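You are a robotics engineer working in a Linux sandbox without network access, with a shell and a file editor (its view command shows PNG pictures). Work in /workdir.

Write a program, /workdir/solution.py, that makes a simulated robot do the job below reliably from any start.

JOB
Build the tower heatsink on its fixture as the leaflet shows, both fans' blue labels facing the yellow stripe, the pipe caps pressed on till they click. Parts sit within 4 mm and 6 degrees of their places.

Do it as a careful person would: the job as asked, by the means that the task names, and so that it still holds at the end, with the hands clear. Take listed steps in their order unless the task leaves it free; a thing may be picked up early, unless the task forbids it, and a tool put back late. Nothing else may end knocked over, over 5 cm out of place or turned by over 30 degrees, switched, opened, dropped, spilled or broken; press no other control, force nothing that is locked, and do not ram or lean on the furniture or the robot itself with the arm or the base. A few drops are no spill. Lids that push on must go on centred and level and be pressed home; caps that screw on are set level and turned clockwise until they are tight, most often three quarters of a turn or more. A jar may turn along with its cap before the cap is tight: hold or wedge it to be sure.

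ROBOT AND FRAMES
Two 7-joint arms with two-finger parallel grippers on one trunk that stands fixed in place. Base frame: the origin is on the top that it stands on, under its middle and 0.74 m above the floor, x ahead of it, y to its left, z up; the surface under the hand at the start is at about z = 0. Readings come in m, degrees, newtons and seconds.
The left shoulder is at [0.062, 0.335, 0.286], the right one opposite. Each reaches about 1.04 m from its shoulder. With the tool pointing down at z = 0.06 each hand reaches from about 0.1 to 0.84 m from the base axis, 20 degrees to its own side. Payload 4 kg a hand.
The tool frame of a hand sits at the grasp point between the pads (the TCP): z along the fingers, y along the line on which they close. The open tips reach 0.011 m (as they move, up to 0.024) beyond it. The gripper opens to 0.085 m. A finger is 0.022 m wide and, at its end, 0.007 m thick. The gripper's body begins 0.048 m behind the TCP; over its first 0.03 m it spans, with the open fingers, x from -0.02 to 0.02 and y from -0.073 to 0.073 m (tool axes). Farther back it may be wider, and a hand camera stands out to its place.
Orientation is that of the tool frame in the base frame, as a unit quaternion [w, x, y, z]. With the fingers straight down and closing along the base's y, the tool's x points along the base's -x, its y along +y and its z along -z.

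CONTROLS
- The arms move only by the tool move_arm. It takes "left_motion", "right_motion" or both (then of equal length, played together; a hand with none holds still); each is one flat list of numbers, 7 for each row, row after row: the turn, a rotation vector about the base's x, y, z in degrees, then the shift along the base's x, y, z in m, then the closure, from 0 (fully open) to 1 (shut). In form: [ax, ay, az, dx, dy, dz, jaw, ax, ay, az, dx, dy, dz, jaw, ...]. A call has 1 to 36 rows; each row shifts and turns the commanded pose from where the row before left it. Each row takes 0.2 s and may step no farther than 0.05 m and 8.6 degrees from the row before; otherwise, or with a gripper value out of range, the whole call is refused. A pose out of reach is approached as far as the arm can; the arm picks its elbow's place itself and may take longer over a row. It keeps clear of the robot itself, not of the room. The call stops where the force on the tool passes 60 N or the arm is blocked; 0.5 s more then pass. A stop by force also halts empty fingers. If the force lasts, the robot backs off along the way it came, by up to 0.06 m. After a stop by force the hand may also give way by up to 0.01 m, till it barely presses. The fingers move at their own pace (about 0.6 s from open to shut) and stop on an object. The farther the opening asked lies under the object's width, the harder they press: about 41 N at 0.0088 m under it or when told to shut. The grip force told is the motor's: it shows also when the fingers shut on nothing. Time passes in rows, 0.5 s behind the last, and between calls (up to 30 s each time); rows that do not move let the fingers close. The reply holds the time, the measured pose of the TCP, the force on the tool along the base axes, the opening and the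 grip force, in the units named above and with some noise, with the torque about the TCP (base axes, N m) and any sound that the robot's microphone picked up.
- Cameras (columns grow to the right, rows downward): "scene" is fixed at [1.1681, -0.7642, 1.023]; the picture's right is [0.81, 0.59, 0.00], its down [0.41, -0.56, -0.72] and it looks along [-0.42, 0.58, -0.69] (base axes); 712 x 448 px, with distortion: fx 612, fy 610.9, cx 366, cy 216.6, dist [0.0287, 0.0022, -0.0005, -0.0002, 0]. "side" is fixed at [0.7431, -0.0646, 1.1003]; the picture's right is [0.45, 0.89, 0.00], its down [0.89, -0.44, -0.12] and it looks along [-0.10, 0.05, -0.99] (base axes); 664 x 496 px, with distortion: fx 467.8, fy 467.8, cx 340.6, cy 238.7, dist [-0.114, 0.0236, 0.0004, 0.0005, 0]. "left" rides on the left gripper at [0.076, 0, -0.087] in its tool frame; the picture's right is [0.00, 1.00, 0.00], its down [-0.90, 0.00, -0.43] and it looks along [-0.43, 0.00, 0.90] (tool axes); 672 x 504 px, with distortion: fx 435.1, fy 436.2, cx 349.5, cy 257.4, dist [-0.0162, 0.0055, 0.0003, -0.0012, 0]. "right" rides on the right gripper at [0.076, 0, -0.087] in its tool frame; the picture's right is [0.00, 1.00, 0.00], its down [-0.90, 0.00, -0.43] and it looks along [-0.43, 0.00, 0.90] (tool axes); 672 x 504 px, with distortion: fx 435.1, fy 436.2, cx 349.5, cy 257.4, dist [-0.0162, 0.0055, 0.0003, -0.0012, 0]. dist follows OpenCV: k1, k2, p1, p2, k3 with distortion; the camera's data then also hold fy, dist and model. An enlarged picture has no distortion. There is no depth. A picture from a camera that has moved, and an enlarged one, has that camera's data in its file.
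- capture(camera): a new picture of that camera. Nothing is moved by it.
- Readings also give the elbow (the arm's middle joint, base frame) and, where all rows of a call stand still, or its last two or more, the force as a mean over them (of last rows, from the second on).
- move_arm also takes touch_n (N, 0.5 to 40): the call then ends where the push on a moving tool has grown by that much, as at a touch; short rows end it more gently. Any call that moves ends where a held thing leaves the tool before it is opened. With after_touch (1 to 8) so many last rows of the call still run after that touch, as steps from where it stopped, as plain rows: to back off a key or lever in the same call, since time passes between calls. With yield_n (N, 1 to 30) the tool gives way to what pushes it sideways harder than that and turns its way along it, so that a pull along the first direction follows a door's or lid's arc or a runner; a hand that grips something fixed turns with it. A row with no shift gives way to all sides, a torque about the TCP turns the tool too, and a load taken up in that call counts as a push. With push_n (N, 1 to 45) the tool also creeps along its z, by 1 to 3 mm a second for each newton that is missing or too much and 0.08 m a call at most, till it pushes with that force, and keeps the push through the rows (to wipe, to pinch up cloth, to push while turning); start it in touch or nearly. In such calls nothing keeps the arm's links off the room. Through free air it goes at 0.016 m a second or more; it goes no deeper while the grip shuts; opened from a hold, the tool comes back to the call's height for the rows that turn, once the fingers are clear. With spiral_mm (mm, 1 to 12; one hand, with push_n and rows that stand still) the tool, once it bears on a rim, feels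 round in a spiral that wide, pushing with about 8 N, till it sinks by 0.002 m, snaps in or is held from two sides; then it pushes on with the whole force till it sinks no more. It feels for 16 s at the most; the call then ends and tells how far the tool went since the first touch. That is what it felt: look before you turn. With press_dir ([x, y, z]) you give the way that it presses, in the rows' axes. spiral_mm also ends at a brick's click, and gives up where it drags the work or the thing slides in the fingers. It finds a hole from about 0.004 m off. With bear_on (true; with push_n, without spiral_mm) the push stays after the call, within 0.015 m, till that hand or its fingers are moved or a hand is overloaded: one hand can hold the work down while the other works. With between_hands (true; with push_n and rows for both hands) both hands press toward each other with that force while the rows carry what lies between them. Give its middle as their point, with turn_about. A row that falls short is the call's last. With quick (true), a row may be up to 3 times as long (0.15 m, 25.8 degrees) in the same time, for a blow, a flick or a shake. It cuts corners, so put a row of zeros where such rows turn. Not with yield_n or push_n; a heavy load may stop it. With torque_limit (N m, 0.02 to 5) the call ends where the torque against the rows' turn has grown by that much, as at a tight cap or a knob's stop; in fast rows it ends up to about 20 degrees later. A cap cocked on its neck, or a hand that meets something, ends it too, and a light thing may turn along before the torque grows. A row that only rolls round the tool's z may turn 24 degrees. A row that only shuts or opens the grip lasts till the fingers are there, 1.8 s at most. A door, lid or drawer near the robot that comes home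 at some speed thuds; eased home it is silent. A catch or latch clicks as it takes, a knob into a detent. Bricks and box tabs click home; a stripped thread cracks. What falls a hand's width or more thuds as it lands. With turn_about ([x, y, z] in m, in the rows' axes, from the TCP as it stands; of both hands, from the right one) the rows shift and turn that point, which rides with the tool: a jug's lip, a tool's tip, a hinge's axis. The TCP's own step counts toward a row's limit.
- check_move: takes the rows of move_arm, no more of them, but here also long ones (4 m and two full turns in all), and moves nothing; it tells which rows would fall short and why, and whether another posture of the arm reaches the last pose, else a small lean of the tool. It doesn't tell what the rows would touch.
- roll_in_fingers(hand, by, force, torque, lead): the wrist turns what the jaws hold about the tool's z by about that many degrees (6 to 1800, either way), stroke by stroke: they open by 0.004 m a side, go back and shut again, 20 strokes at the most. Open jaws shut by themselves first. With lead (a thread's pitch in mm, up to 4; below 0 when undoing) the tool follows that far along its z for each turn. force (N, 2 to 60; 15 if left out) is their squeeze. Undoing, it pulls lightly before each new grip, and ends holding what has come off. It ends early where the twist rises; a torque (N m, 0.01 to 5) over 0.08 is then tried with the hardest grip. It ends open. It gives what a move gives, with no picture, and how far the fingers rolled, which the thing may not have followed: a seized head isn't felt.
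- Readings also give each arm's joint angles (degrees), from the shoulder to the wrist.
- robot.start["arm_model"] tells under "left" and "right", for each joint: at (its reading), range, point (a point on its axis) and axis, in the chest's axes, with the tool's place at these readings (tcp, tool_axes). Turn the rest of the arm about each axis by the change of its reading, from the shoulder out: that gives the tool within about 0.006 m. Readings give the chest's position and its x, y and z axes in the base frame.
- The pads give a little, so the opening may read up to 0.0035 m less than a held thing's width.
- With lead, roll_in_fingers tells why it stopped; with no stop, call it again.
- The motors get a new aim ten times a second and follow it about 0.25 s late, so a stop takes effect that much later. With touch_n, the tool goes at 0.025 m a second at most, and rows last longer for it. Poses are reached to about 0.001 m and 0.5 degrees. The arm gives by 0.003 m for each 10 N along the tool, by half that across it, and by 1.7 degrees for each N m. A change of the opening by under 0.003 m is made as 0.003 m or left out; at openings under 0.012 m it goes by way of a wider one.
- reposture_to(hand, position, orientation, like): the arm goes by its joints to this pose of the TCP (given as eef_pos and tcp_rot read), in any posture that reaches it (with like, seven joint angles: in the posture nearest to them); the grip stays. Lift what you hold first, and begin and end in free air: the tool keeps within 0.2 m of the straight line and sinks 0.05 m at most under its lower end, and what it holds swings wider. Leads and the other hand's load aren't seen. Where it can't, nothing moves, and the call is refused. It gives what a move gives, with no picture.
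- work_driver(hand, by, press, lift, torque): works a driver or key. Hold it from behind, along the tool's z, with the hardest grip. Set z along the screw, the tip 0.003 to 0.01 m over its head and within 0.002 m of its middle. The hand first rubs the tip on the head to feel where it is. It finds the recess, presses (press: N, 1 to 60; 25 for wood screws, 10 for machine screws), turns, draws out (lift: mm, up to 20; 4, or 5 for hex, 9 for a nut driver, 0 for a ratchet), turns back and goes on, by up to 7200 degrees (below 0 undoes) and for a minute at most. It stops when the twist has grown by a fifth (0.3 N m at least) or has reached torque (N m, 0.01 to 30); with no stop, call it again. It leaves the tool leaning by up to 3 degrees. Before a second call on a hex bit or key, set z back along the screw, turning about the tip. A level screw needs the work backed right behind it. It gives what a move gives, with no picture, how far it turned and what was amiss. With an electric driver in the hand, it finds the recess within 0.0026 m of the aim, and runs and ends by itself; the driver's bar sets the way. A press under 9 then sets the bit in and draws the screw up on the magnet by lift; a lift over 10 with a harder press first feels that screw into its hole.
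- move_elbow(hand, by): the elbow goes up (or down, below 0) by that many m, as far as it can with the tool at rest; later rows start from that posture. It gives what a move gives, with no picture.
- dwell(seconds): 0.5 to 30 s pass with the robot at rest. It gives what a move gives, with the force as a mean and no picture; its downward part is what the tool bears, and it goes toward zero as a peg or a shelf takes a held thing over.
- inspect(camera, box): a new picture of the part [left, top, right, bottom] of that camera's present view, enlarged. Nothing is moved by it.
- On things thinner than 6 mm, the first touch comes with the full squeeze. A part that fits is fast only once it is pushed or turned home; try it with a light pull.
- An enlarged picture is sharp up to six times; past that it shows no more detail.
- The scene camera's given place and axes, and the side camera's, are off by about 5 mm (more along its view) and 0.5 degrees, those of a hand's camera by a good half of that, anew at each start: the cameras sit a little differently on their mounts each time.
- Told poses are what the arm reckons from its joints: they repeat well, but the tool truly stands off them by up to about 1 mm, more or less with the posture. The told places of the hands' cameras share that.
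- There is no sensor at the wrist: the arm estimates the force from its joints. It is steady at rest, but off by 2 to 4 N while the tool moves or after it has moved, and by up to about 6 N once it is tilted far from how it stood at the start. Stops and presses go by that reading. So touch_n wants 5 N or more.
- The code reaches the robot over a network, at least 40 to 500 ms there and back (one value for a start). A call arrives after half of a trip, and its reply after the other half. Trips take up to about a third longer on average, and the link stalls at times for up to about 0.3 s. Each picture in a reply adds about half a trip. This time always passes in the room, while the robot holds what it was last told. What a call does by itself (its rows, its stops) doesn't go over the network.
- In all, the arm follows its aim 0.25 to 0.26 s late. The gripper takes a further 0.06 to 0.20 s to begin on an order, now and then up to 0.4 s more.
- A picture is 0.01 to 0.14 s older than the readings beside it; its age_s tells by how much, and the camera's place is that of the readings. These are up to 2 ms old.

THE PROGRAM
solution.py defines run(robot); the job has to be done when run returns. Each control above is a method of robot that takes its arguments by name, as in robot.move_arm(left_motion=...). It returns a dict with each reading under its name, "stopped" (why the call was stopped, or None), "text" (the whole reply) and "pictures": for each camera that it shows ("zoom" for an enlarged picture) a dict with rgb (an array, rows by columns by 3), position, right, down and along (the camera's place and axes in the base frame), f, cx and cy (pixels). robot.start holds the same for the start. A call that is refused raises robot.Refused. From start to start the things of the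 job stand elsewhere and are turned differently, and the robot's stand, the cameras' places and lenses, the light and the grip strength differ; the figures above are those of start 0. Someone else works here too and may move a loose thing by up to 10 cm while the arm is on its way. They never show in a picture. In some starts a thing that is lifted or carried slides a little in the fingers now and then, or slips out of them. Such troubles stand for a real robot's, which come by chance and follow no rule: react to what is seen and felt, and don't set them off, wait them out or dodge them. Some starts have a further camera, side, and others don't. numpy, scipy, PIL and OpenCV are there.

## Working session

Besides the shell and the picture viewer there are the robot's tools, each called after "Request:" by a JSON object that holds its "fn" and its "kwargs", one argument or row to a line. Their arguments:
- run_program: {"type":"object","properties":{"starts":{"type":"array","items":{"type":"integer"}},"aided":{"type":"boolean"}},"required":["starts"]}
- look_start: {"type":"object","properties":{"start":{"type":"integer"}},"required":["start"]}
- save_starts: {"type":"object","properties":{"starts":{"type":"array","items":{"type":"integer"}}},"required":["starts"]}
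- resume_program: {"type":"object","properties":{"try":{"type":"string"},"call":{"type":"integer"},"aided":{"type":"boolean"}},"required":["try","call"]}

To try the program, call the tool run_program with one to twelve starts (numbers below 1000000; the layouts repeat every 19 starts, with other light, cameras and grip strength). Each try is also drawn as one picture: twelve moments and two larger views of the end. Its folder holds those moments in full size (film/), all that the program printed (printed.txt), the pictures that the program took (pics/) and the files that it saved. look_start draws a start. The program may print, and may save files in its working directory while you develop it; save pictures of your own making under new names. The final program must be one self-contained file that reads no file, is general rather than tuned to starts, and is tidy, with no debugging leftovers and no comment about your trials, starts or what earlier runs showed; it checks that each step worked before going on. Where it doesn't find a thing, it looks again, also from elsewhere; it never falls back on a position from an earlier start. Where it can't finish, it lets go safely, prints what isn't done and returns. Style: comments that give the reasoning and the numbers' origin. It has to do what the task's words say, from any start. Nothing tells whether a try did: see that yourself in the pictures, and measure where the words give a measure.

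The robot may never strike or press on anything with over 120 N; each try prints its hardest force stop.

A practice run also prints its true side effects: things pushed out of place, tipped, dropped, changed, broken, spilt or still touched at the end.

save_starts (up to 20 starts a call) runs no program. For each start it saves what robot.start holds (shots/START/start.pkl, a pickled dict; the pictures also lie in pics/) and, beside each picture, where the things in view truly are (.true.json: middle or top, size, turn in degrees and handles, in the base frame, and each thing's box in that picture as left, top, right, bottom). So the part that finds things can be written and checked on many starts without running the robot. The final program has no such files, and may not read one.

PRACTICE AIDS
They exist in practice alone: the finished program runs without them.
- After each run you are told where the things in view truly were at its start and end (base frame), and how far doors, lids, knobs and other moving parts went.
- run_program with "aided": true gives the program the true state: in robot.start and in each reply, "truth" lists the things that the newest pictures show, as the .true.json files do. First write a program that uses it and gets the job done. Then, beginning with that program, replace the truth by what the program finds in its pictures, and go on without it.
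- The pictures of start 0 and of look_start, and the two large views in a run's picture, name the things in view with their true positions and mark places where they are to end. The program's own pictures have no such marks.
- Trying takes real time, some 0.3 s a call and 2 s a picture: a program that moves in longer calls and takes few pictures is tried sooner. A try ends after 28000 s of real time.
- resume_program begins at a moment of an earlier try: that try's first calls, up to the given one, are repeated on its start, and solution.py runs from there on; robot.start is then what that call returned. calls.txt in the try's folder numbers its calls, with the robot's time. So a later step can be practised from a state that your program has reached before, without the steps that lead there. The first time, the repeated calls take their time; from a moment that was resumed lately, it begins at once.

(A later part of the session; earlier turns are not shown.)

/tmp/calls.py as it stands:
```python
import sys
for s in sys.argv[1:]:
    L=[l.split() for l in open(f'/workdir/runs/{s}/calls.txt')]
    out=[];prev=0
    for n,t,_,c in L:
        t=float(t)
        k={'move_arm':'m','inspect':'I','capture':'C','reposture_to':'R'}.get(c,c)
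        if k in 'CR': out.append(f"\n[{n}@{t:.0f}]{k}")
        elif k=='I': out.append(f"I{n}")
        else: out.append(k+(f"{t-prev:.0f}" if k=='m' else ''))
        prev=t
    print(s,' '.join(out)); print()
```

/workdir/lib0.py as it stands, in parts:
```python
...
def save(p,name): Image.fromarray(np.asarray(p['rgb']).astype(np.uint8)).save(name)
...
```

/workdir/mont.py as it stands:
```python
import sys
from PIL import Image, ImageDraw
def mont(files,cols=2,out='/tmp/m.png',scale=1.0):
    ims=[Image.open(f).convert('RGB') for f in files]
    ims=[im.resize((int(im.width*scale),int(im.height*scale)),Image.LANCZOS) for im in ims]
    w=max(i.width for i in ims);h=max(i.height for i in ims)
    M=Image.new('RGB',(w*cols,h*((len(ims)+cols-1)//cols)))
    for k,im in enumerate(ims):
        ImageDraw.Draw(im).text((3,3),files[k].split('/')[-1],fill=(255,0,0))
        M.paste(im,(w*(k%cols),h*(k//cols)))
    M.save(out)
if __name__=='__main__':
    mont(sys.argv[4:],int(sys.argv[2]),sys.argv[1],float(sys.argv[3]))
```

Request:
{"fn": "run_program", "kwargs": {
  "starts": [182,183,184,185,186,187,188,189,190,191,192,193]
}}

```text
start 182: the program ran to its end; ended at 1312 s after 554 calls; force stops 0; side effects: none; picture: runs/097_start182/film.png
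truly, at the start (base frame, m): base block middle [0.585, -0.195, 0.018], turned 90.0 degrees; spring bracket middle [0.51, -0.195, 0.021], turned 90.0 degrees; fan cradle middle [0.395, -0.19, 0.021], turned 90.0 degrees; tower fan middle [0.57, 0.35, 0.046], turned 90.0 degrees; tower fan middle [0.485, 0.35, 0.046], turned 90.0 degrees; fin pack middle [0.581, 0.19, 0.013], turned 90.0 degrees; fin pack middle [0.507, 0.19, 0.013], turned 90.0 degrees; fin pack middle [0.433, 0.19, 0.013], turned 90.0 degrees; fin pack middle [0.359, 0.19, 0.013], turned 90.0 degrees; fin pack middle [0.385, 0.35, 0.013], turned 90.0 degrees; top cover middle [0.41, -0.35, 0.015], turned 90.0 degrees; short heat pipe middle [0.52, -0.41, 0.082], turned 90.0 degrees; short heat pipe middle [0.52, -0.37, 0.082], turned 90.0 degrees; short heat pipe middle [0.52, -0.33, 0.082], turned 90.0 degrees; short heat pipe middle [0.52, -0.29, 0.082], turned 90.0 degrees; pipe cap middle [0.585, -0.41, 0.017], turned 90.0 degrees
truly, at the end (base frame, m): base block middle [0.5, 0.001, 0.03], turned 90.0 degrees; spring bracket middle [0.501, 0.001, 0.049], turned 90.0 degrees; fan cradle middle [0.501, 0.001, 0.06], turned 90.0 degrees; tower fan middle [0.536, 0.001, 0.102], turned 90.0 degrees; tower fan middle [0.465, 0.001, 0.102], turned 90.0 degrees; fin pack middle [0.501, 0.001, 0.107], turned 90.0 degrees; fin pack middle [0.501, 0.001, 0.093], turned 90.0 degrees; fin pack middle [0.501, 0.001, 0.121], turned 90.0 degrees; fin pack middle [0.501, 0.001, 0.135], turned 90.0 degrees; fin pack middle [0.501, 0.001, 0.079], turned 90.0 degrees; top cover middle [0.501, 0.001, 0.145], turned 90.0 degrees; short heat pipe middle [0.501, -0.01, 0.098], turned 101.0 degrees; short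 heat pipe middle [0.501, -0.032, 0.098], turned 101.0 degrees; short heat pipe middle [0.5, 0.034, 0.098], turned 102.0 degrees; short heat pipe middle [0.501, 0.012, 0.098], turned 79.0 degrees; pipe cap middle [0.501, -0.032, 0.166], turned 90.0 degrees
The heatsink is built.

start 183: the program ran to its end; ended at 1119 s after 520 calls; force stops 0; side effects: none; picture: runs/097_start183/film.png
truly, at the start (base frame, m): base block middle [0.635, -0.195, 0.018], turned 90.0 degrees; spring bracket middle [0.56, -0.195, 0.021], turned 90.0 degrees; fan cradle middle [0.445, -0.19, 0.021], turned 90.0 degrees; tower fan middle [0.62, 0.35, 0.046], turned 90.0 degrees; tower fan middle [0.535, 0.35, 0.046], turned 90.0 degrees; fin pack middle [0.631, 0.19, 0.013], turned 90.0 degrees; fin pack middle [0.557, 0.19, 0.013], turned 90.0 degrees; fin pack middle [0.483, 0.19, 0.013], turned 90.0 degrees; fin pack middle [0.409, 0.19, 0.013], turned 90.0 degrees; fin pack middle [0.435, 0.35, 0.013], turned 90.0 degrees; top cover middle [0.46, -0.35, 0.015], turned 90.0 degrees; short heat pipe middle [0.57, -0.41, 0.082], turned 90.0 degrees; short heat pipe middle [0.57, -0.37, 0.082], turned 90.0 degrees; short heat pipe middle [0.57, -0.33, 0.082], turned 90.0 degrees; short heat pipe middle [0.57, -0.29, 0.082], turned 90.0 degrees; pipe cap middle [0.635, -0.41, 0.017], turned 90.0 degrees
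truly, at the end (base frame, m): base block middle [0.55, 0.0, 0.03], turned 90.0 degrees; spring bracket middle [0.55, 0.001, 0.049], turned 90.0 degrees; fan cradle middle [0.55, 0.0, 0.06], turned 90.0 degrees; tower fan middle [0.585, 0.0, 0.102], turned 90.0 degrees; tower fan middle [0.514, 0.001, 0.102], turned 90.0 degrees; fin pack middle [0.55, 0.001, 0.135], turned 90.0 degrees; fin pack middle [0.55, 0.001, 0.093], turned 90.0 degrees; fin pack middle [0.55, 0.001, 0.121], turned 90.0 degrees; fin pack middle [0.55, 0.0, 0.079], turned 90.0 degrees; fin pack middle [0.55, 0.001, 0.107], turned 90.0 degrees; top cover middle [0.55, 0.001, 0.145], turned 90.0 degrees; short heat pipe middle [0.55, -0.033, 0.098], turned 90.0 degrees; short heat pipe middle [0.55, -0.011, 0.098], turned 90.0 degrees; short heat pipe middle [0.55, 0.033, 0.098], turned 90.0 degrees; short heat pipe middle [0.55, 0.011, 0.098], turned 90.0 degrees; pipe cap middle [0.55, -0.033, 0.166], turned 89.0 degrees
The heatsink is built.

start 184: the program ran to its end; ended at 1141 s after 523 calls; force stops 0; side effects: none; picture: runs/097_start184/film.png
truly, at the start (base frame, m): base block middle [0.585, -0.245, 0.018], turned 90.0 degrees; spring bracket middle [0.51, -0.245, 0.021], turned 90.0 degrees; fan cradle middle [0.395, -0.24, 0.021], turned 90.0 degrees; tower fan middle [0.57, 0.3, 0.046], turned 90.0 degrees; tower fan middle [0.485, 0.3, 0.046], turned 90.0 degrees; fin pack middle [0.581, 0.14, 0.013], turned 90.0 degrees; fin pack middle [0.507, 0.14, 0.013], turned 90.0 degrees; fin pack middle [0.433, 0.14, 0.013], turned 90.0 degrees; fin pack middle [0.359, 0.14, 0.013], turned 90.0 degrees; fin pack middle [0.385, 0.3, 0.013], turned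 90.0 degrees; top cover middle [0.41, -0.4, 0.015], turned 90.0 degrees; short heat pipe middle [0.52, -0.46, 0.082], turned 90.0 degrees; short heat pipe middle [0.52, -0.42, 0.082], turned 90.0 degrees; short heat pipe middle [0.52, -0.38, 0.082], turned 90.0 degrees; short heat pipe middle [0.52, -0.34, 0.082], turned 90.0 degrees; pipe cap middle [0.585, -0.46, 0.017], turned 90.0 degrees
truly, at the end (base frame, m): base block middle [0.5, -0.05, 0.03], turned 90.0 degrees; spring bracket middle [0.501, -0.051, 0.049], turned 90.0 degrees; fan cradle middle [0.501, -0.05, 0.06], turned 90.0 degrees; tower fan middle [0.536, -0.049, 0.102], turned 90.0 degrees; tower fan middle [0.465, -0.051, 0.102], turned 90.0 degrees; fin pack middle [0.501, -0.05, 0.135], turned 90.0 degrees; fin pack middle [0.501, -0.05, 0.107], turned 90.0 degrees; fin pack middle [0.5, -0.05, 0.121], turned 90.0 degrees; fin pack middle [0.501, -0.05, 0.093], turned 90.0 degrees; fin pack middle [0.501, -0.05, 0.079], turned 90.0 degrees; top cover middle [0.5, -0.05, 0.145], turned 90.0 degrees; short heat pipe middle [0.501, -0.083, 0.098], turned 79.0 degrees; short heat pipe middle [0.501, -0.061, 0.098], turned 79.0 degrees; short heat pipe middle [0.501, -0.017, 0.098], turned 101.0 degrees; short heat pipe middle [0.501, -0.039, 0.098], turned 101.0 degrees; pipe cap middle [0.5, -0.039, 0.166], turned 90.0 degrees
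Setback: the fin pack slipped out of the fingers
The heatsink is built.

start 185: the program ran to its end; ended at 1081 s after 502 calls; force stops 0; side effects: none; picture: runs/097_start185/film.png
truly, at the start (base frame, m): base block middle [0.585, -0.195, 0.018], turned 90.0 degrees; spring bracket middle [0.51, -0.195, 0.021], turned 90.0 degrees; fan cradle middle [0.395, -0.19, 0.021], turned 90.0 degrees; tower fan middle [0.57, 0.35, 0.046], turned 90.0 degrees; tower fan middle [0.485, 0.35, 0.046], turned 90.0 degrees; fin pack middle [0.581, 0.19, 0.013], turned 90.0 degrees; fin pack middle [0.507, 0.19, 0.013], turned 90.0 degrees; fin pack middle [0.433, 0.19, 0.013], turned 90.0 degrees; fin pack middle [0.359, 0.19, 0.013], turned 90.0 degrees; fin pack middle [0.385, 0.35, 0.013], turned 90.0 degrees; top cover middle [0.41, -0.35, 0.015], turned 90.0 degrees; short heat pipe middle [0.52, -0.41, 0.082], turned 90.0 degrees; short heat pipe middle [0.52, -0.37, 0.082], turned 90.0 degrees; short heat pipe middle [0.52, -0.33, 0.082], turned 90.0 degrees; short heat pipe middle [0.52, -0.29, 0.082], turned 90.0 degrees; pipe cap middle [0.585, -0.41, 0.017], turned 90.0 degrees
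truly, at the end (base frame, m): base block middle [0.5, 0.0, 0.03], turned 90.0 degrees; spring bracket middle [0.5, -0.001, 0.049], turned 90.0 degrees; fan cradle middle [0.5, -0.001, 0.06], turned 90.0 degrees; tower fan middle [0.535, -0.001, 0.102], turned 90.0 degrees; tower fan middle [0.465, -0.001, 0.102], turned 90.0 degrees; fin pack middle [0.5, -0.001, 0.107], turned 90.0 degrees; fin pack middle [0.5, -0.001, 0.121], turned 90.0 degrees; fin pack middle [0.5, -0.001, 0.135], turned 90.0 degrees; fin pack middle [0.5, -0.001, 0.093], turned 90.0 degrees; fin pack middle [0.5, -0.001, 0.079], turned 90.0 degrees; top cover middle [0.5, -0.001, 0.145], turned 89.0 degrees; short heat pipe middle [0.5, -0.033, 0.098], turned 101.0 degrees; short heat pipe middle [0.5, -0.011, 0.098], turned 101.0 degrees; short heat pipe middle [0.5, 0.033, 0.098], turned 101.0 degrees; short heat pipe middle [0.5, 0.011, 0.098], turned 101.0 degrees; pipe cap middle [0.5, 0.01, 0.166], turned 90.0 degrees
The heatsink is built.

start 186: the program ran to its end; ended at 1247 s after 514 calls; force stops 0; side effects: none; picture: runs/097_start186/film.png
truly, at the start (base frame, m): base block middle [0.585, -0.245, 0.018], turned 90.0 degrees; spring bracket middle [0.51, -0.245, 0.021], turned 90.0 degrees; fan cradle middle [0.395, -0.24, 0.021], turned 90.0 degrees; tower fan middle [0.568, 0.317, 0.046], turned 91.0 degrees; tower fan middle [0.483, 0.315, 0.046], turned 91.0 degrees; fin pack middle [0.583, 0.157, 0.013], turned 91.0 degrees; fin pack middle [0.509, 0.155, 0.013], turned 91.0 degrees; fin pack middle [0.435, 0.154, 0.013], turned 91.0 degrees; fin pack middle [0.362, 0.152, 0.013], turned 91.0 degrees; fin pack middle [0.383, 0.312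, 0.013], turned 91.0 degrees; top cover middle [0.41, -0.4, 0.015], turned 90.0 degrees; short heat pipe middle [0.52, -0.46, 0.082], turned 90.0 degrees; short heat pipe middle [0.52, -0.42, 0.082], turned 90.0 degrees; short heat pipe middle [0.52, -0.38, 0.082], turned 90.0 degrees; short heat pipe middle [0.52, -0.34, 0.082], turned 90.0 degrees; pipe cap middle [0.585, -0.46, 0.017], turned 90.0 degrees
truly, at the end (base frame, m): base block middle [0.5, -0.05, 0.03], turned 89.0 degrees; spring bracket middle [0.501, -0.051, 0.049], turned 90.0 degrees; fan cradle middle [0.5, -0.05, 0.06], turned 90.0 degrees; tower fan middle [0.535, -0.05, 0.102], turned 90.0 degrees; tower fan middle [0.465, -0.05, 0.102], turned 91.0 degrees; fin pack middle [0.5, -0.05, 0.121], turned 90.0 degrees; fin pack middle [0.5, -0.05, 0.093], turned 90.0 degrees; fin pack middle [0.5, -0.05, 0.135], turned 90.0 degrees; fin pack middle [0.5, -0.05, 0.079], turned 90.0 degrees; fin pack middle [0.5, -0.05, 0.107], turned 90.0 degrees; top cover middle [0.5, -0.05, 0.145], turned 90.0 degrees; short heat pipe middle [0.5, -0.061, 0.098], turned 101.0 degrees; short heat pipe middle [0.5, -0.083, 0.098], turned 101.0 degrees; short heat pipe middle [0.501, -0.017, 0.098], turned 101.0 degrees; short heat pipe middle [0.5, -0.039, 0.098], turned 79.0 degrees; pipe cap middle [0.5, -0.083, 0.166], turned 90.0 degrees
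Setback: the fin pack slipped out of the fingers
The heatsink is built.

start 187: the program ran to its end; ended at 1477 s after 626 calls; force stops 0; side effects: none; picture: runs/097_start187/film.png
truly, at the start (base frame, m): base block middle [0.585, -0.245, 0.018], turned 90.0 degrees; spring bracket middle [0.51, -0.245, 0.021], turned 90.0 degrees; fan cradle middle [0.395, -0.24, 0.021], turned 90.0 degrees; tower fan middle [0.57, 0.3, 0.046], turned 90.0 degrees; tower fan middle [0.485, 0.3, 0.046], turned 90.0 degrees; fin pack middle [0.581, 0.14, 0.013], turned 90.0 degrees; fin pack middle [0.507, 0.14, 0.013], turned 90.0 degrees; fin pack middle [0.433, 0.14, 0.013], turned 90.0 degrees; fin pack middle [0.359, 0.14, 0.013], turned 90.0 degrees; fin pack middle [0.385, 0.3, 0.013], turned 90.0 degrees; top cover middle [0.41, -0.4, 0.015], turned 90.0 degrees; short heat pipe middle [0.52, -0.46, 0.082], turned 90.0 degrees; short heat pipe middle [0.52, -0.42, 0.082], turned 90.0 degrees; short heat pipe middle [0.52, -0.38, 0.082], turned 90.0 degrees; short heat pipe middle [0.52, -0.34, 0.082], turned 90.0 degrees; pipe cap middle [0.585, -0.46, 0.017], turned 90.0 degrees
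truly, at the end (base frame, m): base block middle [0.5, -0.05, 0.03], turned 90.0 degrees; spring bracket middle [0.501, -0.05, 0.049], turned 89.0 degrees; fan cradle middle [0.5, -0.05, 0.06], turned 90.0 degrees; tower fan middle [0.535, -0.051, 0.102], turned 90.0 degrees; tower fan middle [0.465, -0.05, 0.102], turned 90.0 degrees; fin pack middle [0.5, -0.051, 0.135], turned 89.0 degrees; fin pack middle [0.5, -0.051, 0.121], turned 90.0 degrees; fin pack middle [0.5, -0.051, 0.107], turned 90.0 degrees; fin pack middle [0.5, -0.05, 0.093], turned 90.0 degrees; fin pack middle [0.5, -0.05, 0.079], turned 90.0 degrees; top cover middle [0.5, -0.051, 0.145], turned 89.0 degrees; short heat pipe middle [0.5, -0.083, 0.098], turned 101.0 degrees; short heat pipe middle [0.5, -0.061, 0.098], turned 101.0 degrees; short heat pipe middle [0.501, -0.017, 0.098], turned 101.0 degrees; short heat pipe middle [0.501, -0.039, 0.098], turned 101.0 degrees; pipe cap middle [0.5, -0.062, 0.166], turned 90.0 degrees
Setback: the fin pack would not go down to its seat
Setback: the fin pack had to be set down for a better grip
The heatsink is built.

start 188: the program ran to its end; ended at 1303 s after 572 calls; force stops 0; side effects: none; picture: runs/097_start188/film.png
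truly, at the start (base frame, m): base block middle [0.585, -0.195, 0.018], turned 90.0 degrees; spring bracket middle [0.51, -0.195, 0.021], turned 90.0 degrees; fan cradle middle [0.395, -0.19, 0.021], turned 90.0 degrees; tower fan middle [0.567, 0.366, 0.046], turned 91.0 degrees; tower fan middle [0.482, 0.365, 0.046], turned 91.0 degrees; fin pack middle [0.581, 0.207, 0.013], turned 91.0 degrees; fin pack middle [0.507, 0.205, 0.013], turned 91.0 degrees; fin pack middle [0.433, 0.204, 0.013], turned 91.0 degrees; fin pack middle [0.359, 0.203, 0.013], turned 91.0 degrees; fin pack middle [0.382, 0.363, 0.013], turned 91.0 degrees; top cover middle [0.41, -0.35, 0.015], turned 90.0 degrees; short heat pipe middle [0.52, -0.41, 0.082], turned 90.0 degrees; short heat pipe middle [0.52, -0.37, 0.082], turned 90.0 degrees; short heat pipe middle [0.52, -0.33, 0.082], turned 90.0 degrees; short heat pipe middle [0.52, -0.29, 0.082], turned 90.0 degrees; pipe cap middle [0.585, -0.41, 0.017], turned 90.0 degrees
truly, at the end (base frame, m): base block middle [0.5, 0.0, 0.03], turned 90.0 degrees; spring bracket middle [0.5, 0.0, 0.049], turned 90.0 degrees; fan cradle middle [0.5, 0.0, 0.06], turned 90.0 degrees; tower fan middle [0.535, 0.0, 0.102], turned 90.0 degrees; tower fan middle [0.465, 0.0, 0.102], turned 90.0 degrees; fin pack middle [0.5, 0.0, 0.093], turned 90.0 degrees; fin pack middle [0.5, 0.0, 0.079], turned 90.0 degrees; fin pack middle [0.5, 0.0, 0.135], turned 90.0 degrees; fin pack middle [0.5, 0.0, 0.107], turned 90.0 degrees; fin pack middle [0.5, 0.0, 0.121], turned 90.0 degrees; top cover middle [0.5, 0.0, 0.145], turned 90.0 degrees; short heat pipe middle [0.5, -0.011, 0.098], turned 101.0 degrees; short heat pipe middle [0.5, -0.033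, 0.098], turned 101.0 degrees; short heat pipe middle [0.5, 0.033, 0.098], turned 101.0 degrees; short heat pipe middle [0.5, 0.011, 0.098], turned 101.0 degrees; pipe cap middle [0.5, 0.033, 0.166], turned 91.0 degrees
The heatsink is built.

start 189: the program ran to its end; ended at 1365 s after 520 calls; force stops 0; side effects: none; picture: runs/097_start189/film.png
truly, at the start (base frame, m): base block middle [0.585, -0.245, 0.018], turned 90.0 degrees; spring bracket middle [0.51, -0.245, 0.021], turned 90.0 degrees; fan cradle middle [0.395, -0.24, 0.021], turned 90.0 degrees; tower fan middle [0.57, 0.3, 0.046], turned 90.0 degrees; tower fan middle [0.485, 0.3, 0.046], turned 90.0 degrees; fin pack middle [0.581, 0.14, 0.013], turned 90.0 degrees; fin pack middle [0.507, 0.14, 0.013], turned 90.0 degrees; fin pack middle [0.433, 0.14, 0.013], turned 90.0 degrees; fin pack middle [0.359, 0.14, 0.013], turned 90.0 degrees; fin pack middle [0.385, 0.3, 0.013], turned 90.0 degrees; top cover middle [0.41, -0.4, 0.015], turned 90.0 degrees; short heat pipe middle [0.52, -0.46, 0.082], turned 90.0 degrees; short heat pipe middle [0.52, -0.42, 0.082], turned 90.0 degrees; short heat pipe middle [0.52, -0.38, 0.082], turned 90.0 degrees; short heat pipe middle [0.52, -0.34, 0.082], turned 90.0 degrees; pipe cap middle [0.585, -0.46, 0.017], turned 90.0 degrees
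truly, at the end (base frame, m): base block middle [0.5, -0.05, 0.03], turned 90.0 degrees; spring bracket middle [0.5, -0.05, 0.049], turned 89.0 degrees; fan cradle middle [0.5, -0.05, 0.06], turned 90.0 degrees; tower fan middle [0.535, -0.051, 0.102], turned 90.0 degrees; tower fan middle [0.465, -0.051, 0.102], turned 90.0 degrees; fin pack middle [0.5, -0.05, 0.079], turned 90.0 degrees; fin pack middle [0.5, -0.05, 0.107], turned 90.0 degrees; fin pack middle [0.5, -0.051, 0.135], turned 90.0 degrees; fin pack middle [0.5, -0.05, 0.093], turned 90.0 degrees; fin pack middle [0.5, -0.05, 0.121], turned 90.0 degrees; top cover middle [0.5, -0.051, 0.145], turned 90.0 degrees; short heat pipe middle [0.5, -0.061, 0.098], turned 101.0 degrees; short heat pipe middle [0.5, -0.083, 0.098], turned 101.0 degrees; short heat pipe middle [0.5, -0.017, 0.098], turned 84.0 degrees; short heat pipe middle [0.5, -0.039, 0.098], turned 101.0 degrees; pipe cap middle [0.5, -0.061, 0.166], turned 75.0 degrees
Setback: the fin pack slipped out of the fingers
The heatsink is built.

start 190: the program ran to its end; ended at 1237 s after 522 calls; force stops 0; side effects: none; picture: runs/097_start190/film.png
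truly, at the start (base frame, m): base block middle [0.635, -0.195, 0.018], turned 90.0 degrees; spring bracket middle [0.56, -0.195, 0.021], turned 90.0 degrees; fan cradle middle [0.445, -0.19, 0.021], turned 90.0 degrees; tower fan middle [0.634, 0.378, 0.046], turned 91.0 degrees; tower fan middle [0.549, 0.377, 0.046], turned 91.0 degrees; fin pack middle [0.648, 0.219, 0.013], turned 91.0 degrees; fin pack middle [0.574, 0.217, 0.013], turned 91.0 degrees; fin pack middle [0.5, 0.216, 0.013], turned 91.0 degrees; fin pack middle [0.426, 0.215, 0.013], turned 91.0 degrees; fin pack middle [0.449, 0.375, 0.013], turned 91.0 degrees; top cover middle [0.46, -0.35, 0.015], turned 90.0 degrees; short heat pipe middle [0.57, -0.41, 0.082], turned 90.0 degrees; short heat pipe middle [0.57, -0.37, 0.082], turned 90.0 degrees; short heat pipe middle [0.57, -0.33, 0.082], turned 90.0 degrees; short heat pipe middle [0.57, -0.29, 0.082], turned 90.0 degrees; pipe cap middle [0.635, -0.41, 0.017], turned 90.0 degrees
truly, at the end (base frame, m): base block middle [0.55, 0.0, 0.03], turned 90.0 degrees; spring bracket middle [0.55, -0.001, 0.049], turned 90.0 degrees; fan cradle middle [0.549, 0.0, 0.06], turned 90.0 degrees; tower fan middle [0.585, 0.0, 0.102], turned 90.0 degrees; tower fan middle [0.515, 0.0, 0.102], turned 90.0 degrees; fin pack middle [0.549, -0.001, 0.121], turned 90.0 degrees; fin pack middle [0.549, -0.001, 0.107], turned 90.0 degrees; fin pack middle [0.549, 0.0, 0.093], turned 90.0 degrees; fin pack middle [0.549, 0.0, 0.079], turned 90.0 degrees; fin pack middle [0.549, -0.001, 0.135], turned 90.0 degrees; top cover middle [0.549, -0.001, 0.145], turned 90.0 degrees; short heat pipe middle [0.549, -0.033, 0.098], turned 101.0 degrees; short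 heat pipe middle [0.55, -0.011, 0.098], turned 102.0 degrees; short heat pipe middle [0.55, 0.033, 0.098], turned 101.0 degrees; short heat pipe middle [0.549, 0.011, 0.098], turned 102.0 degrees; pipe cap middle [0.549, -0.034, 0.166], turned 90.0 degrees
The heatsink is built.

start 191: the program ran to its end; ended at 1267 s after 505 calls; force stops 0; side effects: none; picture: runs/097_start191/film.png
truly, at the start (base frame, m): base block middle [0.585, -0.245, 0.018], turned 90.0 degrees; spring bracket middle [0.51, -0.245, 0.021], turned 90.0 degrees; fan cradle middle [0.395, -0.24, 0.021], turned 90.0 degrees; tower fan middle [0.585, 0.333, 0.046], turned 92.0 degrees; tower fan middle [0.501, 0.329, 0.046], turned 92.0 degrees; fin pack middle [0.603, 0.173, 0.013], turned 92.0 degrees; fin pack middle [0.529, 0.17, 0.013], turned 92.0 degrees; fin pack middle [0.455, 0.167, 0.013], turned 92.0 degrees; fin pack middle [0.381, 0.164, 0.013], turned 92.0 degrees; fin pack middle [0.401, 0.325, 0.013], turned 92.0 degrees; top cover middle [0.41, -0.4, 0.015], turned 90.0 degrees; short heat pipe middle [0.52, -0.46, 0.082], turned 90.0 degrees; short heat pipe middle [0.52, -0.42, 0.082], turned 90.0 degrees; short heat pipe middle [0.52, -0.38, 0.082], turned 90.0 degrees; short heat pipe middle [0.52, -0.34, 0.082], turned 90.0 degrees; pipe cap middle [0.585, -0.46, 0.017], turned 90.0 degrees
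truly, at the end (base frame, m): base block middle [0.5, -0.049, 0.03], turned 89.0 degrees; spring bracket middle [0.5, -0.05, 0.049], turned 89.0 degrees; fan cradle middle [0.5, -0.05, 0.06], turned 89.0 degrees; tower fan middle [0.535, -0.05, 0.102], turned 89.0 degrees; tower fan middle [0.465, -0.049, 0.102], turned 90.0 degrees; fin pack middle [0.5, -0.049, 0.135], turned 89.0 degrees; fin pack middle [0.5, -0.05, 0.079], turned 89.0 degrees; fin pack middle [0.5, -0.049, 0.107], turned 89.0 degrees; fin pack middle [0.5, -0.049, 0.093], turned 89.0 degrees; fin pack middle [0.5, -0.049, 0.121], turned 89.0 degrees; top cover middle [0.5, -0.049, 0.145], turned 89.0 degrees; short heat pipe middle [0.5, -0.082, 0.098], turned 78.0 degrees; short heat pipe middle [0.5, -0.061, 0.098], turned 101.0 degrees; short heat pipe middle [0.501, -0.016, 0.098], turned 101.0 degrees; short heat pipe middle [0.5, -0.039, 0.098], turned 79.0 degrees; pipe cap middle [0.5, -0.082, 0.166], turned 90.0 degrees
The heatsink is built.

start 192: the program ran to its end; ended at 1290 s after 528 calls; force stops 0; side effects: none; picture: runs/097_start192/film.png
truly, at the start (base frame, m): base block middle [0.585, -0.245, 0.018], turned 90.0 degrees; spring bracket middle [0.51, -0.245, 0.021], turned 90.0 degrees; fan cradle middle [0.395, -0.24, 0.021], turned 90.0 degrees; tower fan middle [0.57, 0.3, 0.046], turned 90.0 degrees; tower fan middle [0.485, 0.3, 0.046], turned 90.0 degrees; fin pack middle [0.581, 0.14, 0.013], turned 90.0 degrees; fin pack middle [0.507, 0.14, 0.013], turned 90.0 degrees; fin pack middle [0.433, 0.14, 0.013], turned 90.0 degrees; fin pack middle [0.359, 0.14, 0.013], turned 90.0 degrees; fin pack middle [0.385, 0.3, 0.013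], turned 90.0 degrees; top cover middle [0.41, -0.4, 0.015], turned 90.0 degrees; short heat pipe middle [0.52, -0.46, 0.082], turned 90.0 degrees; short heat pipe middle [0.52, -0.42, 0.082], turned 90.0 degrees; short heat pipe middle [0.52, -0.38, 0.082], turned 90.0 degrees; short heat pipe middle [0.52, -0.34, 0.082], turned 90.0 degrees; pipe cap middle [0.585, -0.46, 0.017], turned 90.0 degrees
truly, at the end (base frame, m): base block middle [0.501, -0.05, 0.03], turned 90.0 degrees; spring bracket middle [0.501, -0.049, 0.049], turned 90.0 degrees; fan cradle middle [0.5, -0.05, 0.06], turned 90.0 degrees; tower fan middle [0.535, -0.05, 0.102], turned 90.0 degrees; tower fan middle [0.465, -0.049, 0.102], turned 90.0 degrees; fin pack middle [0.5, -0.05, 0.121], turned 90.0 degrees; fin pack middle [0.5, -0.05, 0.093], turned 90.0 degrees; fin pack middle [0.5, -0.05, 0.107], turned 90.0 degrees; fin pack middle [0.5, -0.05, 0.079], turned 90.0 degrees; fin pack middle [0.5, -0.051, 0.135], turned 89.0 degrees; top cover middle [0.5, -0.051, 0.145], turned 89.0 degrees; short heat pipe middle [0.5, -0.083, 0.098], turned 102.0 degrees; short heat pipe middle [0.5, -0.061, 0.098], turned 101.0 degrees; short heat pipe middle [0.501, -0.017, 0.098], turned 101.0 degrees; short heat pipe middle [0.5, -0.039, 0.098], turned 101.0 degrees; pipe cap middle [0.5, -0.039, 0.166], turned 90.0 degrees
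The heatsink is built.

start 193: the program ran to its end; ended at 1297 s after 569 calls; force stops 0; side effects: none; picture: runs/097_start193/film.png
truly, at the start (base frame, m): base block middle [0.635, -0.195, 0.018], turned 90.0 degrees; spring bracket middle [0.56, -0.195, 0.021], turned 90.0 degrees; fan cradle middle [0.445, -0.19, 0.021], turned 90.0 degrees; tower fan middle [0.62, 0.35, 0.046], turned 90.0 degrees; tower fan middle [0.535, 0.35, 0.046], turned 90.0 degrees; fin pack middle [0.631, 0.19, 0.013], turned 90.0 degrees; fin pack middle [0.557, 0.19, 0.013], turned 90.0 degrees; fin pack middle [0.483, 0.19, 0.013], turned 90.0 degrees; fin pack middle [0.409, 0.19, 0.013], turned 90.0 degrees; fin pack middle [0.435, 0.35, 0.013], turned 90.0 degrees; top cover middle [0.46, -0.35, 0.015], turned 90.0 degrees; short heat pipe middle [0.57, -0.41, 0.082], turned 90.0 degrees; short heat pipe middle [0.57, -0.37, 0.082], turned 90.0 degrees; short heat pipe middle [0.57, -0.33, 0.082], turned 90.0 degrees; short heat pipe middle [0.57, -0.29, 0.082], turned 90.0 degrees; pipe cap middle [0.635, -0.41, 0.017], turned 90.0 degrees
truly, at the end (base frame, m): base block middle [0.55, 0.001, 0.03], turned 89.0 degrees; spring bracket middle [0.55, 0.0, 0.049], turned 89.0 degrees; fan cradle middle [0.55, 0.001, 0.06], turned 90.0 degrees; tower fan middle [0.585, 0.0, 0.102], turned 90.0 degrees; tower fan middle [0.515, 0.0, 0.102], turned 90.0 degrees; fin pack middle [0.55, 0.0, 0.135], turned 90.0 degrees; fin pack middle [0.55, 0.0, 0.093], turned 90.0 degrees; fin pack middle [0.55, 0.0, 0.121], turned 90.0 degrees; fin pack middle [0.55, 0.001, 0.107], turned 90.0 degrees; fin pack middle [0.55, 0.0, 0.079], turned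 90.0 degrees; top cover middle [0.55, 0.0, 0.145], turned 90.0 degrees; short heat pipe middle [0.55, -0.032, 0.098], turned 101.0 degrees; short heat pipe middle [0.55, -0.01, 0.098], turned 101.0 degrees; short heat pipe middle [0.55, 0.033, 0.098], turned 101.0 degrees; short heat pipe middle [0.55, 0.012, 0.098], turned 101.0 degrees; pipe cap middle [0.55, 0.033, 0.166], turned 90.0 degrees
Setback: the fin pack had to be set down for a better grip
The heatsink is built.
```

```bash
cd /workdir && python3 - <<'EOF'
import glob
from PIL import Image, ImageDraw
ims=[]
for s in range(182,194):
    f=sorted(glob.glob(f'runs/097_start{s}/pics/*_zoom.png'))[-1]
    I=Image.open(f).convert('RGB').resize((336,252)); ImageDraw.Draw(I).text((3,3),str(s),fill=(255,0,0)); ims.append(I)
S=Image.new('RGB',(336*4,252*3))
for n,i in enumerate(ims): S.paste(i,(n%4*336,n//4*252))
S.save('/tmp/ends.png')
ims=[]
for s in range(182,194):
    f=sorted(glob.glob(f'runs/097_start{s}/film/11_*.png'))[-1]
    I=Image.open(f).convert('RGB'); I=I.resize((448,int(448*I.size[1]/I.size[0]))); ImageDraw.Draw(I).text((3,3),str(s),fill=(255,0,0)); ims.append(I)
h=max(i.size[1] for i in ims)
S=Image.new('RGB',(448*3,h*4))
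for n,i in enumerate(ims): S.paste(i,(n%3*448,n//3*h))
S.save('/tmp/ends2.png')
EOF
python3 /tmp/calls.py 097_start187 097_start193 | awk 'length>40' | grep -n "" | sed -n '11,18p;30,38p' | cut -c1-1100
```

```text
11:[271@655]C m8 m5 I274 m4 I276 m2 m2 m2 m2 m5 I282 m2 m3 m2 m1 I287 m2 m1 m4 m6 m3 m2 m2 m2 I296 m3 m5 I299 m4 I301 m2 m1 m1 m2 m2 m2 m4 I309 m1 m4 m5 m3 m2 m2 m2 I317 m3 m5 I320 m4 I322 m2 m3 m1 I326 m5 m1 I329 m5 m1 I332 m10 
12:[334@805]C m8 m5 I337 m4 I339 m2 m1 m1 m2 m2 m3 m8 I347 m2 m2 m2 m2 m4 m8 m5 m2 m3 m4 m2 m6 
13:[363@892]R m5 m1 I366 m5 m1 I369 m5 m1 I372 m12 m2 m8 m1 I377 m2 m2 m2 m2 m4 I383 m2 m4 m4 m3 m2 m2 m2 I391 m7 
14:[393@972]C m8 m5 I396 m4 I398 m2 m2 m2 m2 m5 I404 m2 m4 m3 m3 m2 m2 m2 I412 m7 
15:[414@1026]C m4 m3 I417 m4 I419 m2 m1 m4 m2 m2 m5 I426 m2 m1 m4 m1 m2 m1 m5 m1 I435 m1 m1 m5 m1 m2 m1 m3 m2 m2 m2 I446 m4 m3 I449 m5 I451 m2 m1 m4 m2 m2 m5 I458 m2 m1 m1 m4 m1 m2 m2 m3 m2 m2 m2 I470 m2 
16:[474@1151]C m7 m5 I477 m5 I479 m2 m2 m2 m2 m5 I485 m2 m4 m2 m3 m2 m2 m2 I493 m6 
17:[495@1203]C m7 m4 I498 m5 I500 m2 m1 m3 m2 m2 m6 I507 m1 m4 m1 m3 m2 m1 m2 m1 m1 m4 m2 m2 m2 m2 m2 m3 m1 m2 I526 m4 m5 I529 m5 I531 m2 m3 m2 m2 m5 I537 m2 m1 m4 m1 m3 m2 m1 m2 m1 m4 m2 m2 m2 m2 m2 m2 m3 m1 m2 I557 m5 m4 I560 m5 I562 m2 m1 m1 m1 m3 m2 m2 m6 I571 m2 m4 m1 m3 m2 m1 m2 m1 m1 m4 m2 m2 m2 m2 m2 m3 m1 m2 I590 m4 m5 I593 m5 I595 m2 m1 m1 m3 m2 m2 m5 I603 m2 m4 m1 m3 m2 m1 m2 m1 m1 m4 m2 m2 m2 m2 m2 m3 m1 m2 I622 m2 m2 m2 
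18:[8@25]C m7 m2 I11 m5 m2 I14 m5 m2 I17 m2 m2 I20 m3 m2 I23 m3 m2 I26 m2 
30:[374@891]C m4 m3 I377 m4 I379 m2 m1 m4 m2 m2 m5 I386 m2 m1 m4 m1 m2 m1 m3 m2 m2 m1 I397 m4 m3 I400 m4 I402 m1 m1 m3 m2 m2 m5 I409 m2 m1 m4 m1 m2 m1 m4 m2 m2 m1 I420 m2 
31:[424@992]C m7 m5 I427 m4 I429 m1 m2 m2 m2 m5 I435 m1 m1 m4 m2 m3 m2 m2 m2 I444 m6 
32:[446@1044]C m7 m4 I449 m5 I451 m1 m1 m3 m2 m2 m6 I458 m1 m4 m1 m4 m2 m1 m2 m1 m1 m4 m2 m2 m2 m2 m2 m3 m1 m2 I477 m4 m4 I480 m5 I482 m1 m1 m3 m2 m2 m5 I489 m1 m4 m4 m2 m1 m2 m1 m4 m2 m2 m2 m2 m2 m3 m1 m2 I506 m4 m4 I509 m5 I511 m1 m3 m2 m2 m5 I517 m1 m4 m1 m3 m2 m1 m2 m1 m4 m2 m2 m2 m2 m2 m3 m1 m2 I535 m4 m4 I538 m5 I540 m1 m3 m2 m2 m4 I546 m1 m4 m1 m3 m2 m1 m2 m1 m1 m4 m2 m2 m2 m2 m2 m3 m1 m2 I565 m1 m1 m2 
```

View /tmp/ends.png

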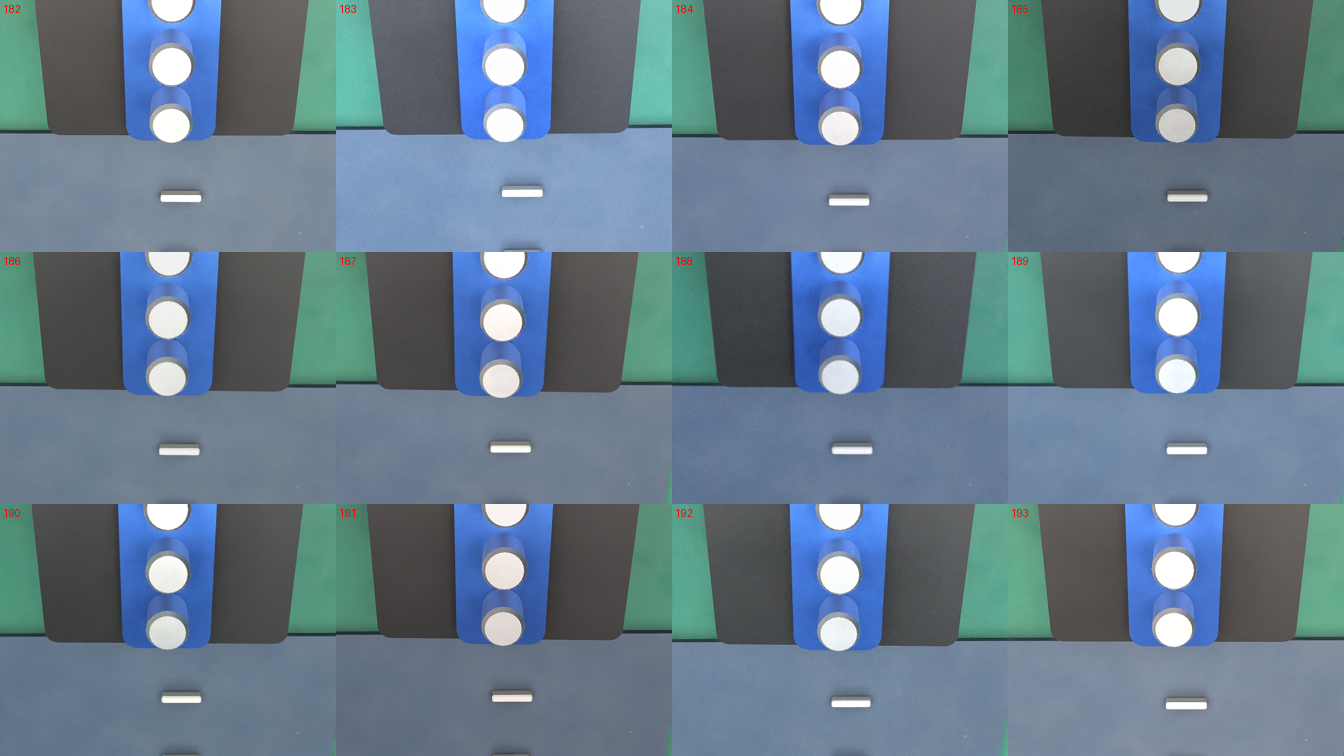

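View /tmp/ends2.png

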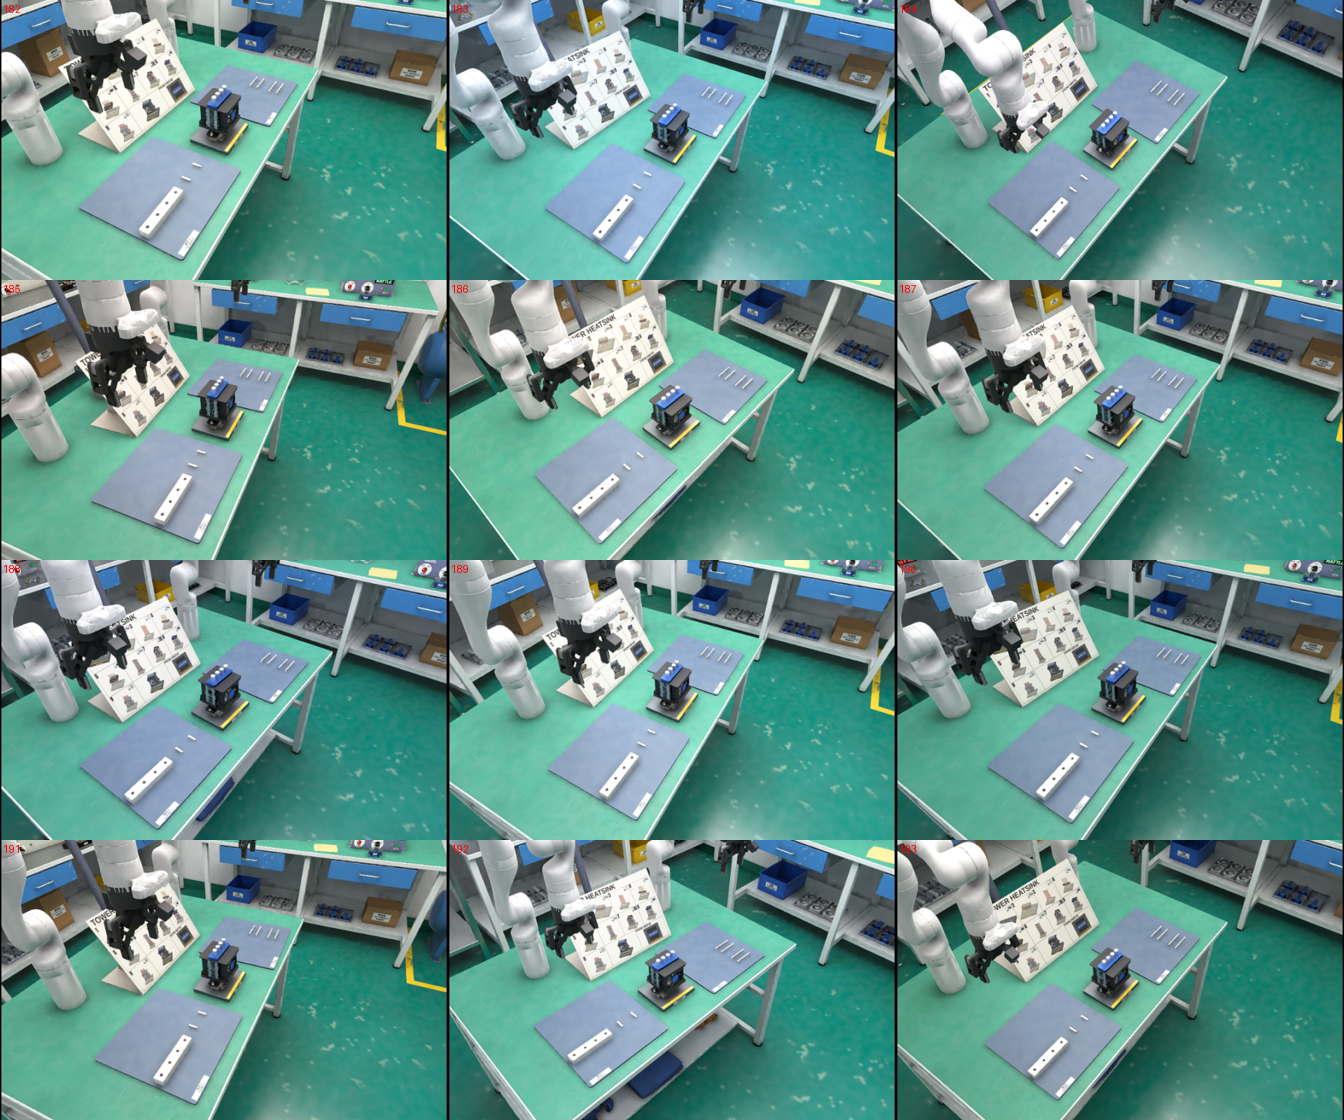

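```bash
cd /workdir && python3 /tmp/calls.py 097_start187 | sed -n '15,18p' | cut -c1-1200; ls runs/097_start187/pics/*.png | awk -F/ '{print $4}' | sed -n '42,75p' | tr '\n' ' '; echo; python3 /tmp/calls.py 097_start193 | sed -n '15,20p' | cut -c1-1200
```

```text
[180@421]C m8 m5 I183 m4 I185 m2 m2 m2 m2 m4 I191 m2 m4 m8 m1 m3 m2 m2 m2 I200 m2 
[202@482]R m3 
[204@485]C m8 m5 I207 m4 I209 m2 m2 m2 m2 m6 I215 m2 m1 m4 m6 m2 m17 m1 m2 m2 m2 I226 m3 m5 I229 m4 I231 m2 m1 m1 m1 m2 m2 m2 m5 I240 m2 m3 m2 m1 I245 m2 m4 m2 m1 I250 m1 m1 m4 m2 m1 I256 m2 m3 m2 m1 m2 m3 m8 m1 m5 m2 m3 m3 m2 m6 
[271@655]C m8 m5 I274 m4 I276 m2 m2 m2 m2 m5 I282 m2 m3 m2 m1 I287 m2 m1 m4 m6 m3 m2 m2 m2 I296 m3 m5 I299 m4 I301 m2 m1 m1 m2 m2 m2 m4 I309 m1 m4 m5 m3 m2 m2 m2 I317 m3 m5 I320 m4 I322 m2 m3 m1 I326 m5 m1 I329 m5 m1 I332 m10 
194_zoom.png 196_right.png 204_zoom.png 215_zoom.png 218_right.png 221_zoom.png 223_zoom.png 230_zoom.png 240_zoom.png 244_left.png 248_zoom.png 250_zoom.png 256_zoom.png 268_zoom.png 272_zoom.png 274_zoom.png 283_zoom.png 289_zoom.png 294_zoom.png 300_zoom.png 317_left.png 320_zoom.png 322_zoom.png 328_zoom.png 334_zoom.png 343_zoom.png 346_zoom.png 349_zoom.png 357_zoom.png 365_zoom.png 369_zoom.png 371_zoom.png 375_zoom.png 378_zoom.png 
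[198@457]R m3 
[200@459]C m8 m5 I203 m4 I205 m2 m2 m2 m2 m6 I211 m1 m4 m7 m3 m17 m1 m2 m2 m2 I221 m3 m5 I224 m4 I226 m2 m1 m2 m2 m2 m4 I233 m1 m3 m2 m1 I238 m1 m3 m2 m1 I243 m1 m1 m1 m3 m2 m1 I250 m1 m4 m6 m3 m2 m2 m2 I258 m3 m5 I261 m4 I263 m1 m3 m1 I267 m5 m1 I270 m5 m1 I273 m12 m2 m5 I277 m4 I279 m1 m1 m1 m2 m2 m2 m5 I287 m1 m4 m5 m3 m2 m2 m2 I295 m3 m5 I298 m4 I300 m1 m2 m2 m2 m4 I306 m1 m4 m4 m3 m2 m2 m2 I314 m7 
[316@734]C m8 m5 I319 m4 I321 m1 m1 m1 m1 m2 m2 m3 m8 I330 m2 m2 m2 m2 m4 m8 m5 m2 m3 m4 m2 m6 
[343@811]C m2 m6 m1 I347 m5 m1 I350 m5 m1 I353 m12 m2 m8 m1 I358 m2 m2 m2 m2 m4 I364 m1 m4 m3 m3 m2 m2 m2 I372 m7 
[374@891]C m4 m3 I377 m4 I379 m2 m1 m4 m2 m2 m5 I386 m2 m1 m4 m1 m2 m1 m3 m2 m2 m1 I397 m4 m3 I400 m4 I402 m1 m1 m3 m2 m2 m5 I409 m2 m1 m4 m1 m2 m1 m4 m2 m2 m1 I420 m2 
[422@989]R m3 
```

```bash
cd /workdir && python3 mont.py /tmp/m187.png 3 0.66 runs/097_start187/pics/{256,268,283,289,294,300,328,334,343}_zoom.png; grep -h -A12 "^---- fin pack \[0, 0, 14\]" runs/05[59]_start1*/log.txt 2>/dev/null | head -0; for f in runs/0{44,47,55,59}_start1*/log.txt; do awk '/^----/{k=$2 $3 $4 $5 $6} /^entry True/{print k, $3}' $f; done | sort | awk '{c[$1]++; h[$1]=h[$1]" "$2} END{for(k in c) print k,c[k],h[k]}' | sort
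```

```text
finpack[0,0,14] 1  87.9
finpack[0,0,28] 1  72.9
heatpipe[0,-11,0] 1  19.9
heatpipe[0,-33,0] 1  19.6awk: fatal: cannot open file `runs/059_start1*/log.txt' for reading: No such file or directory
```

View /tmp/m187.png

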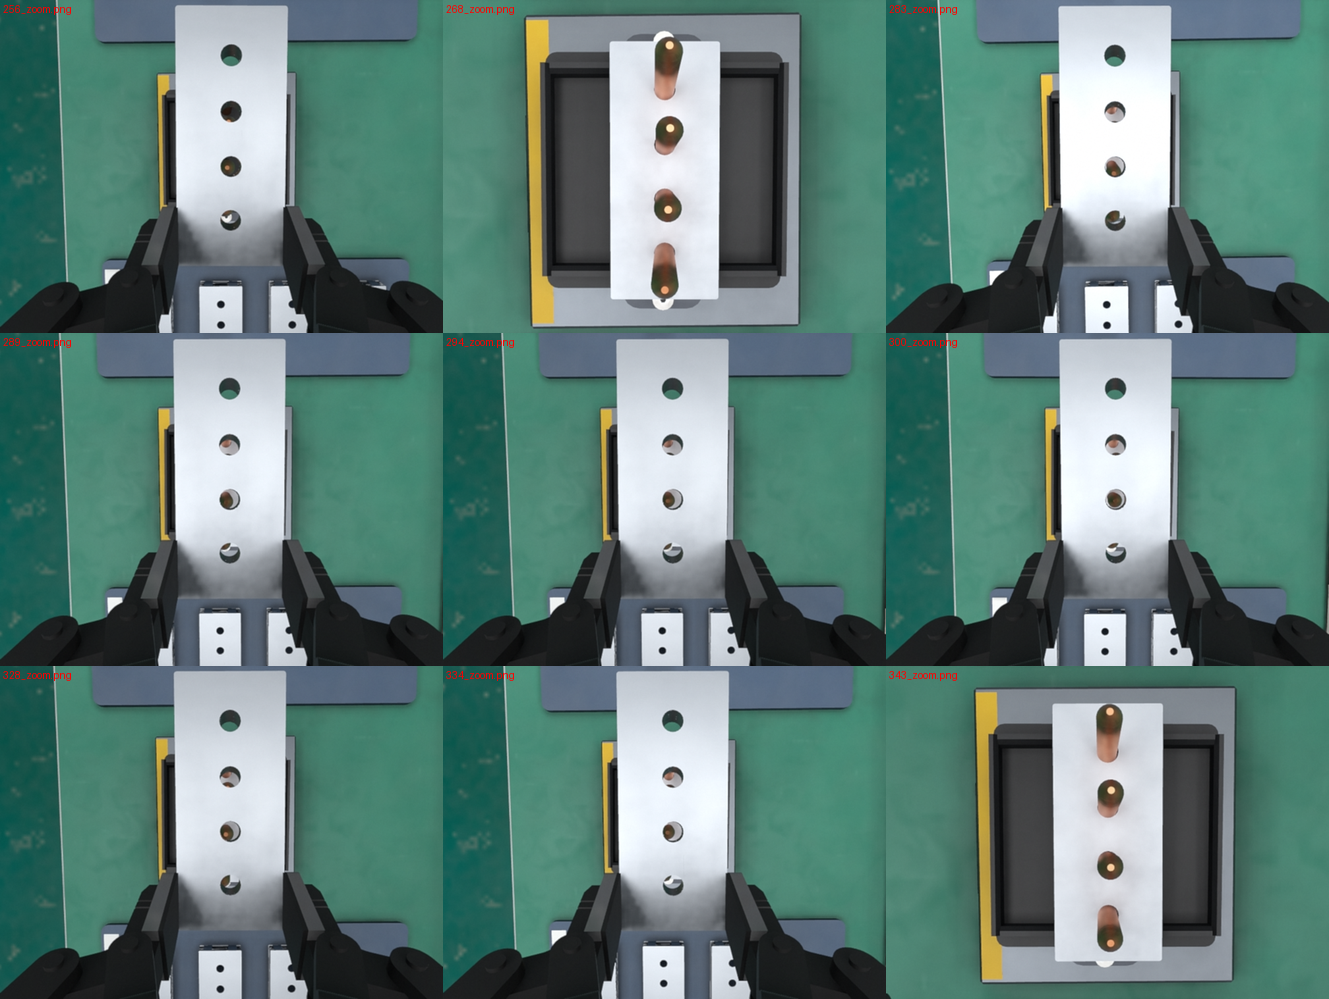

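```bash
cd /workdir && cmp solution.py old/final_097.py && cmp solution.py runs/097_start193/solution.py && echo "solution.py is the version that ran" && python3 -c "compile(open('solution.py').read(),'s','exec')" && wc -l solution.py
```

```text
solution.py is the version that ran
1598 solution.py
```

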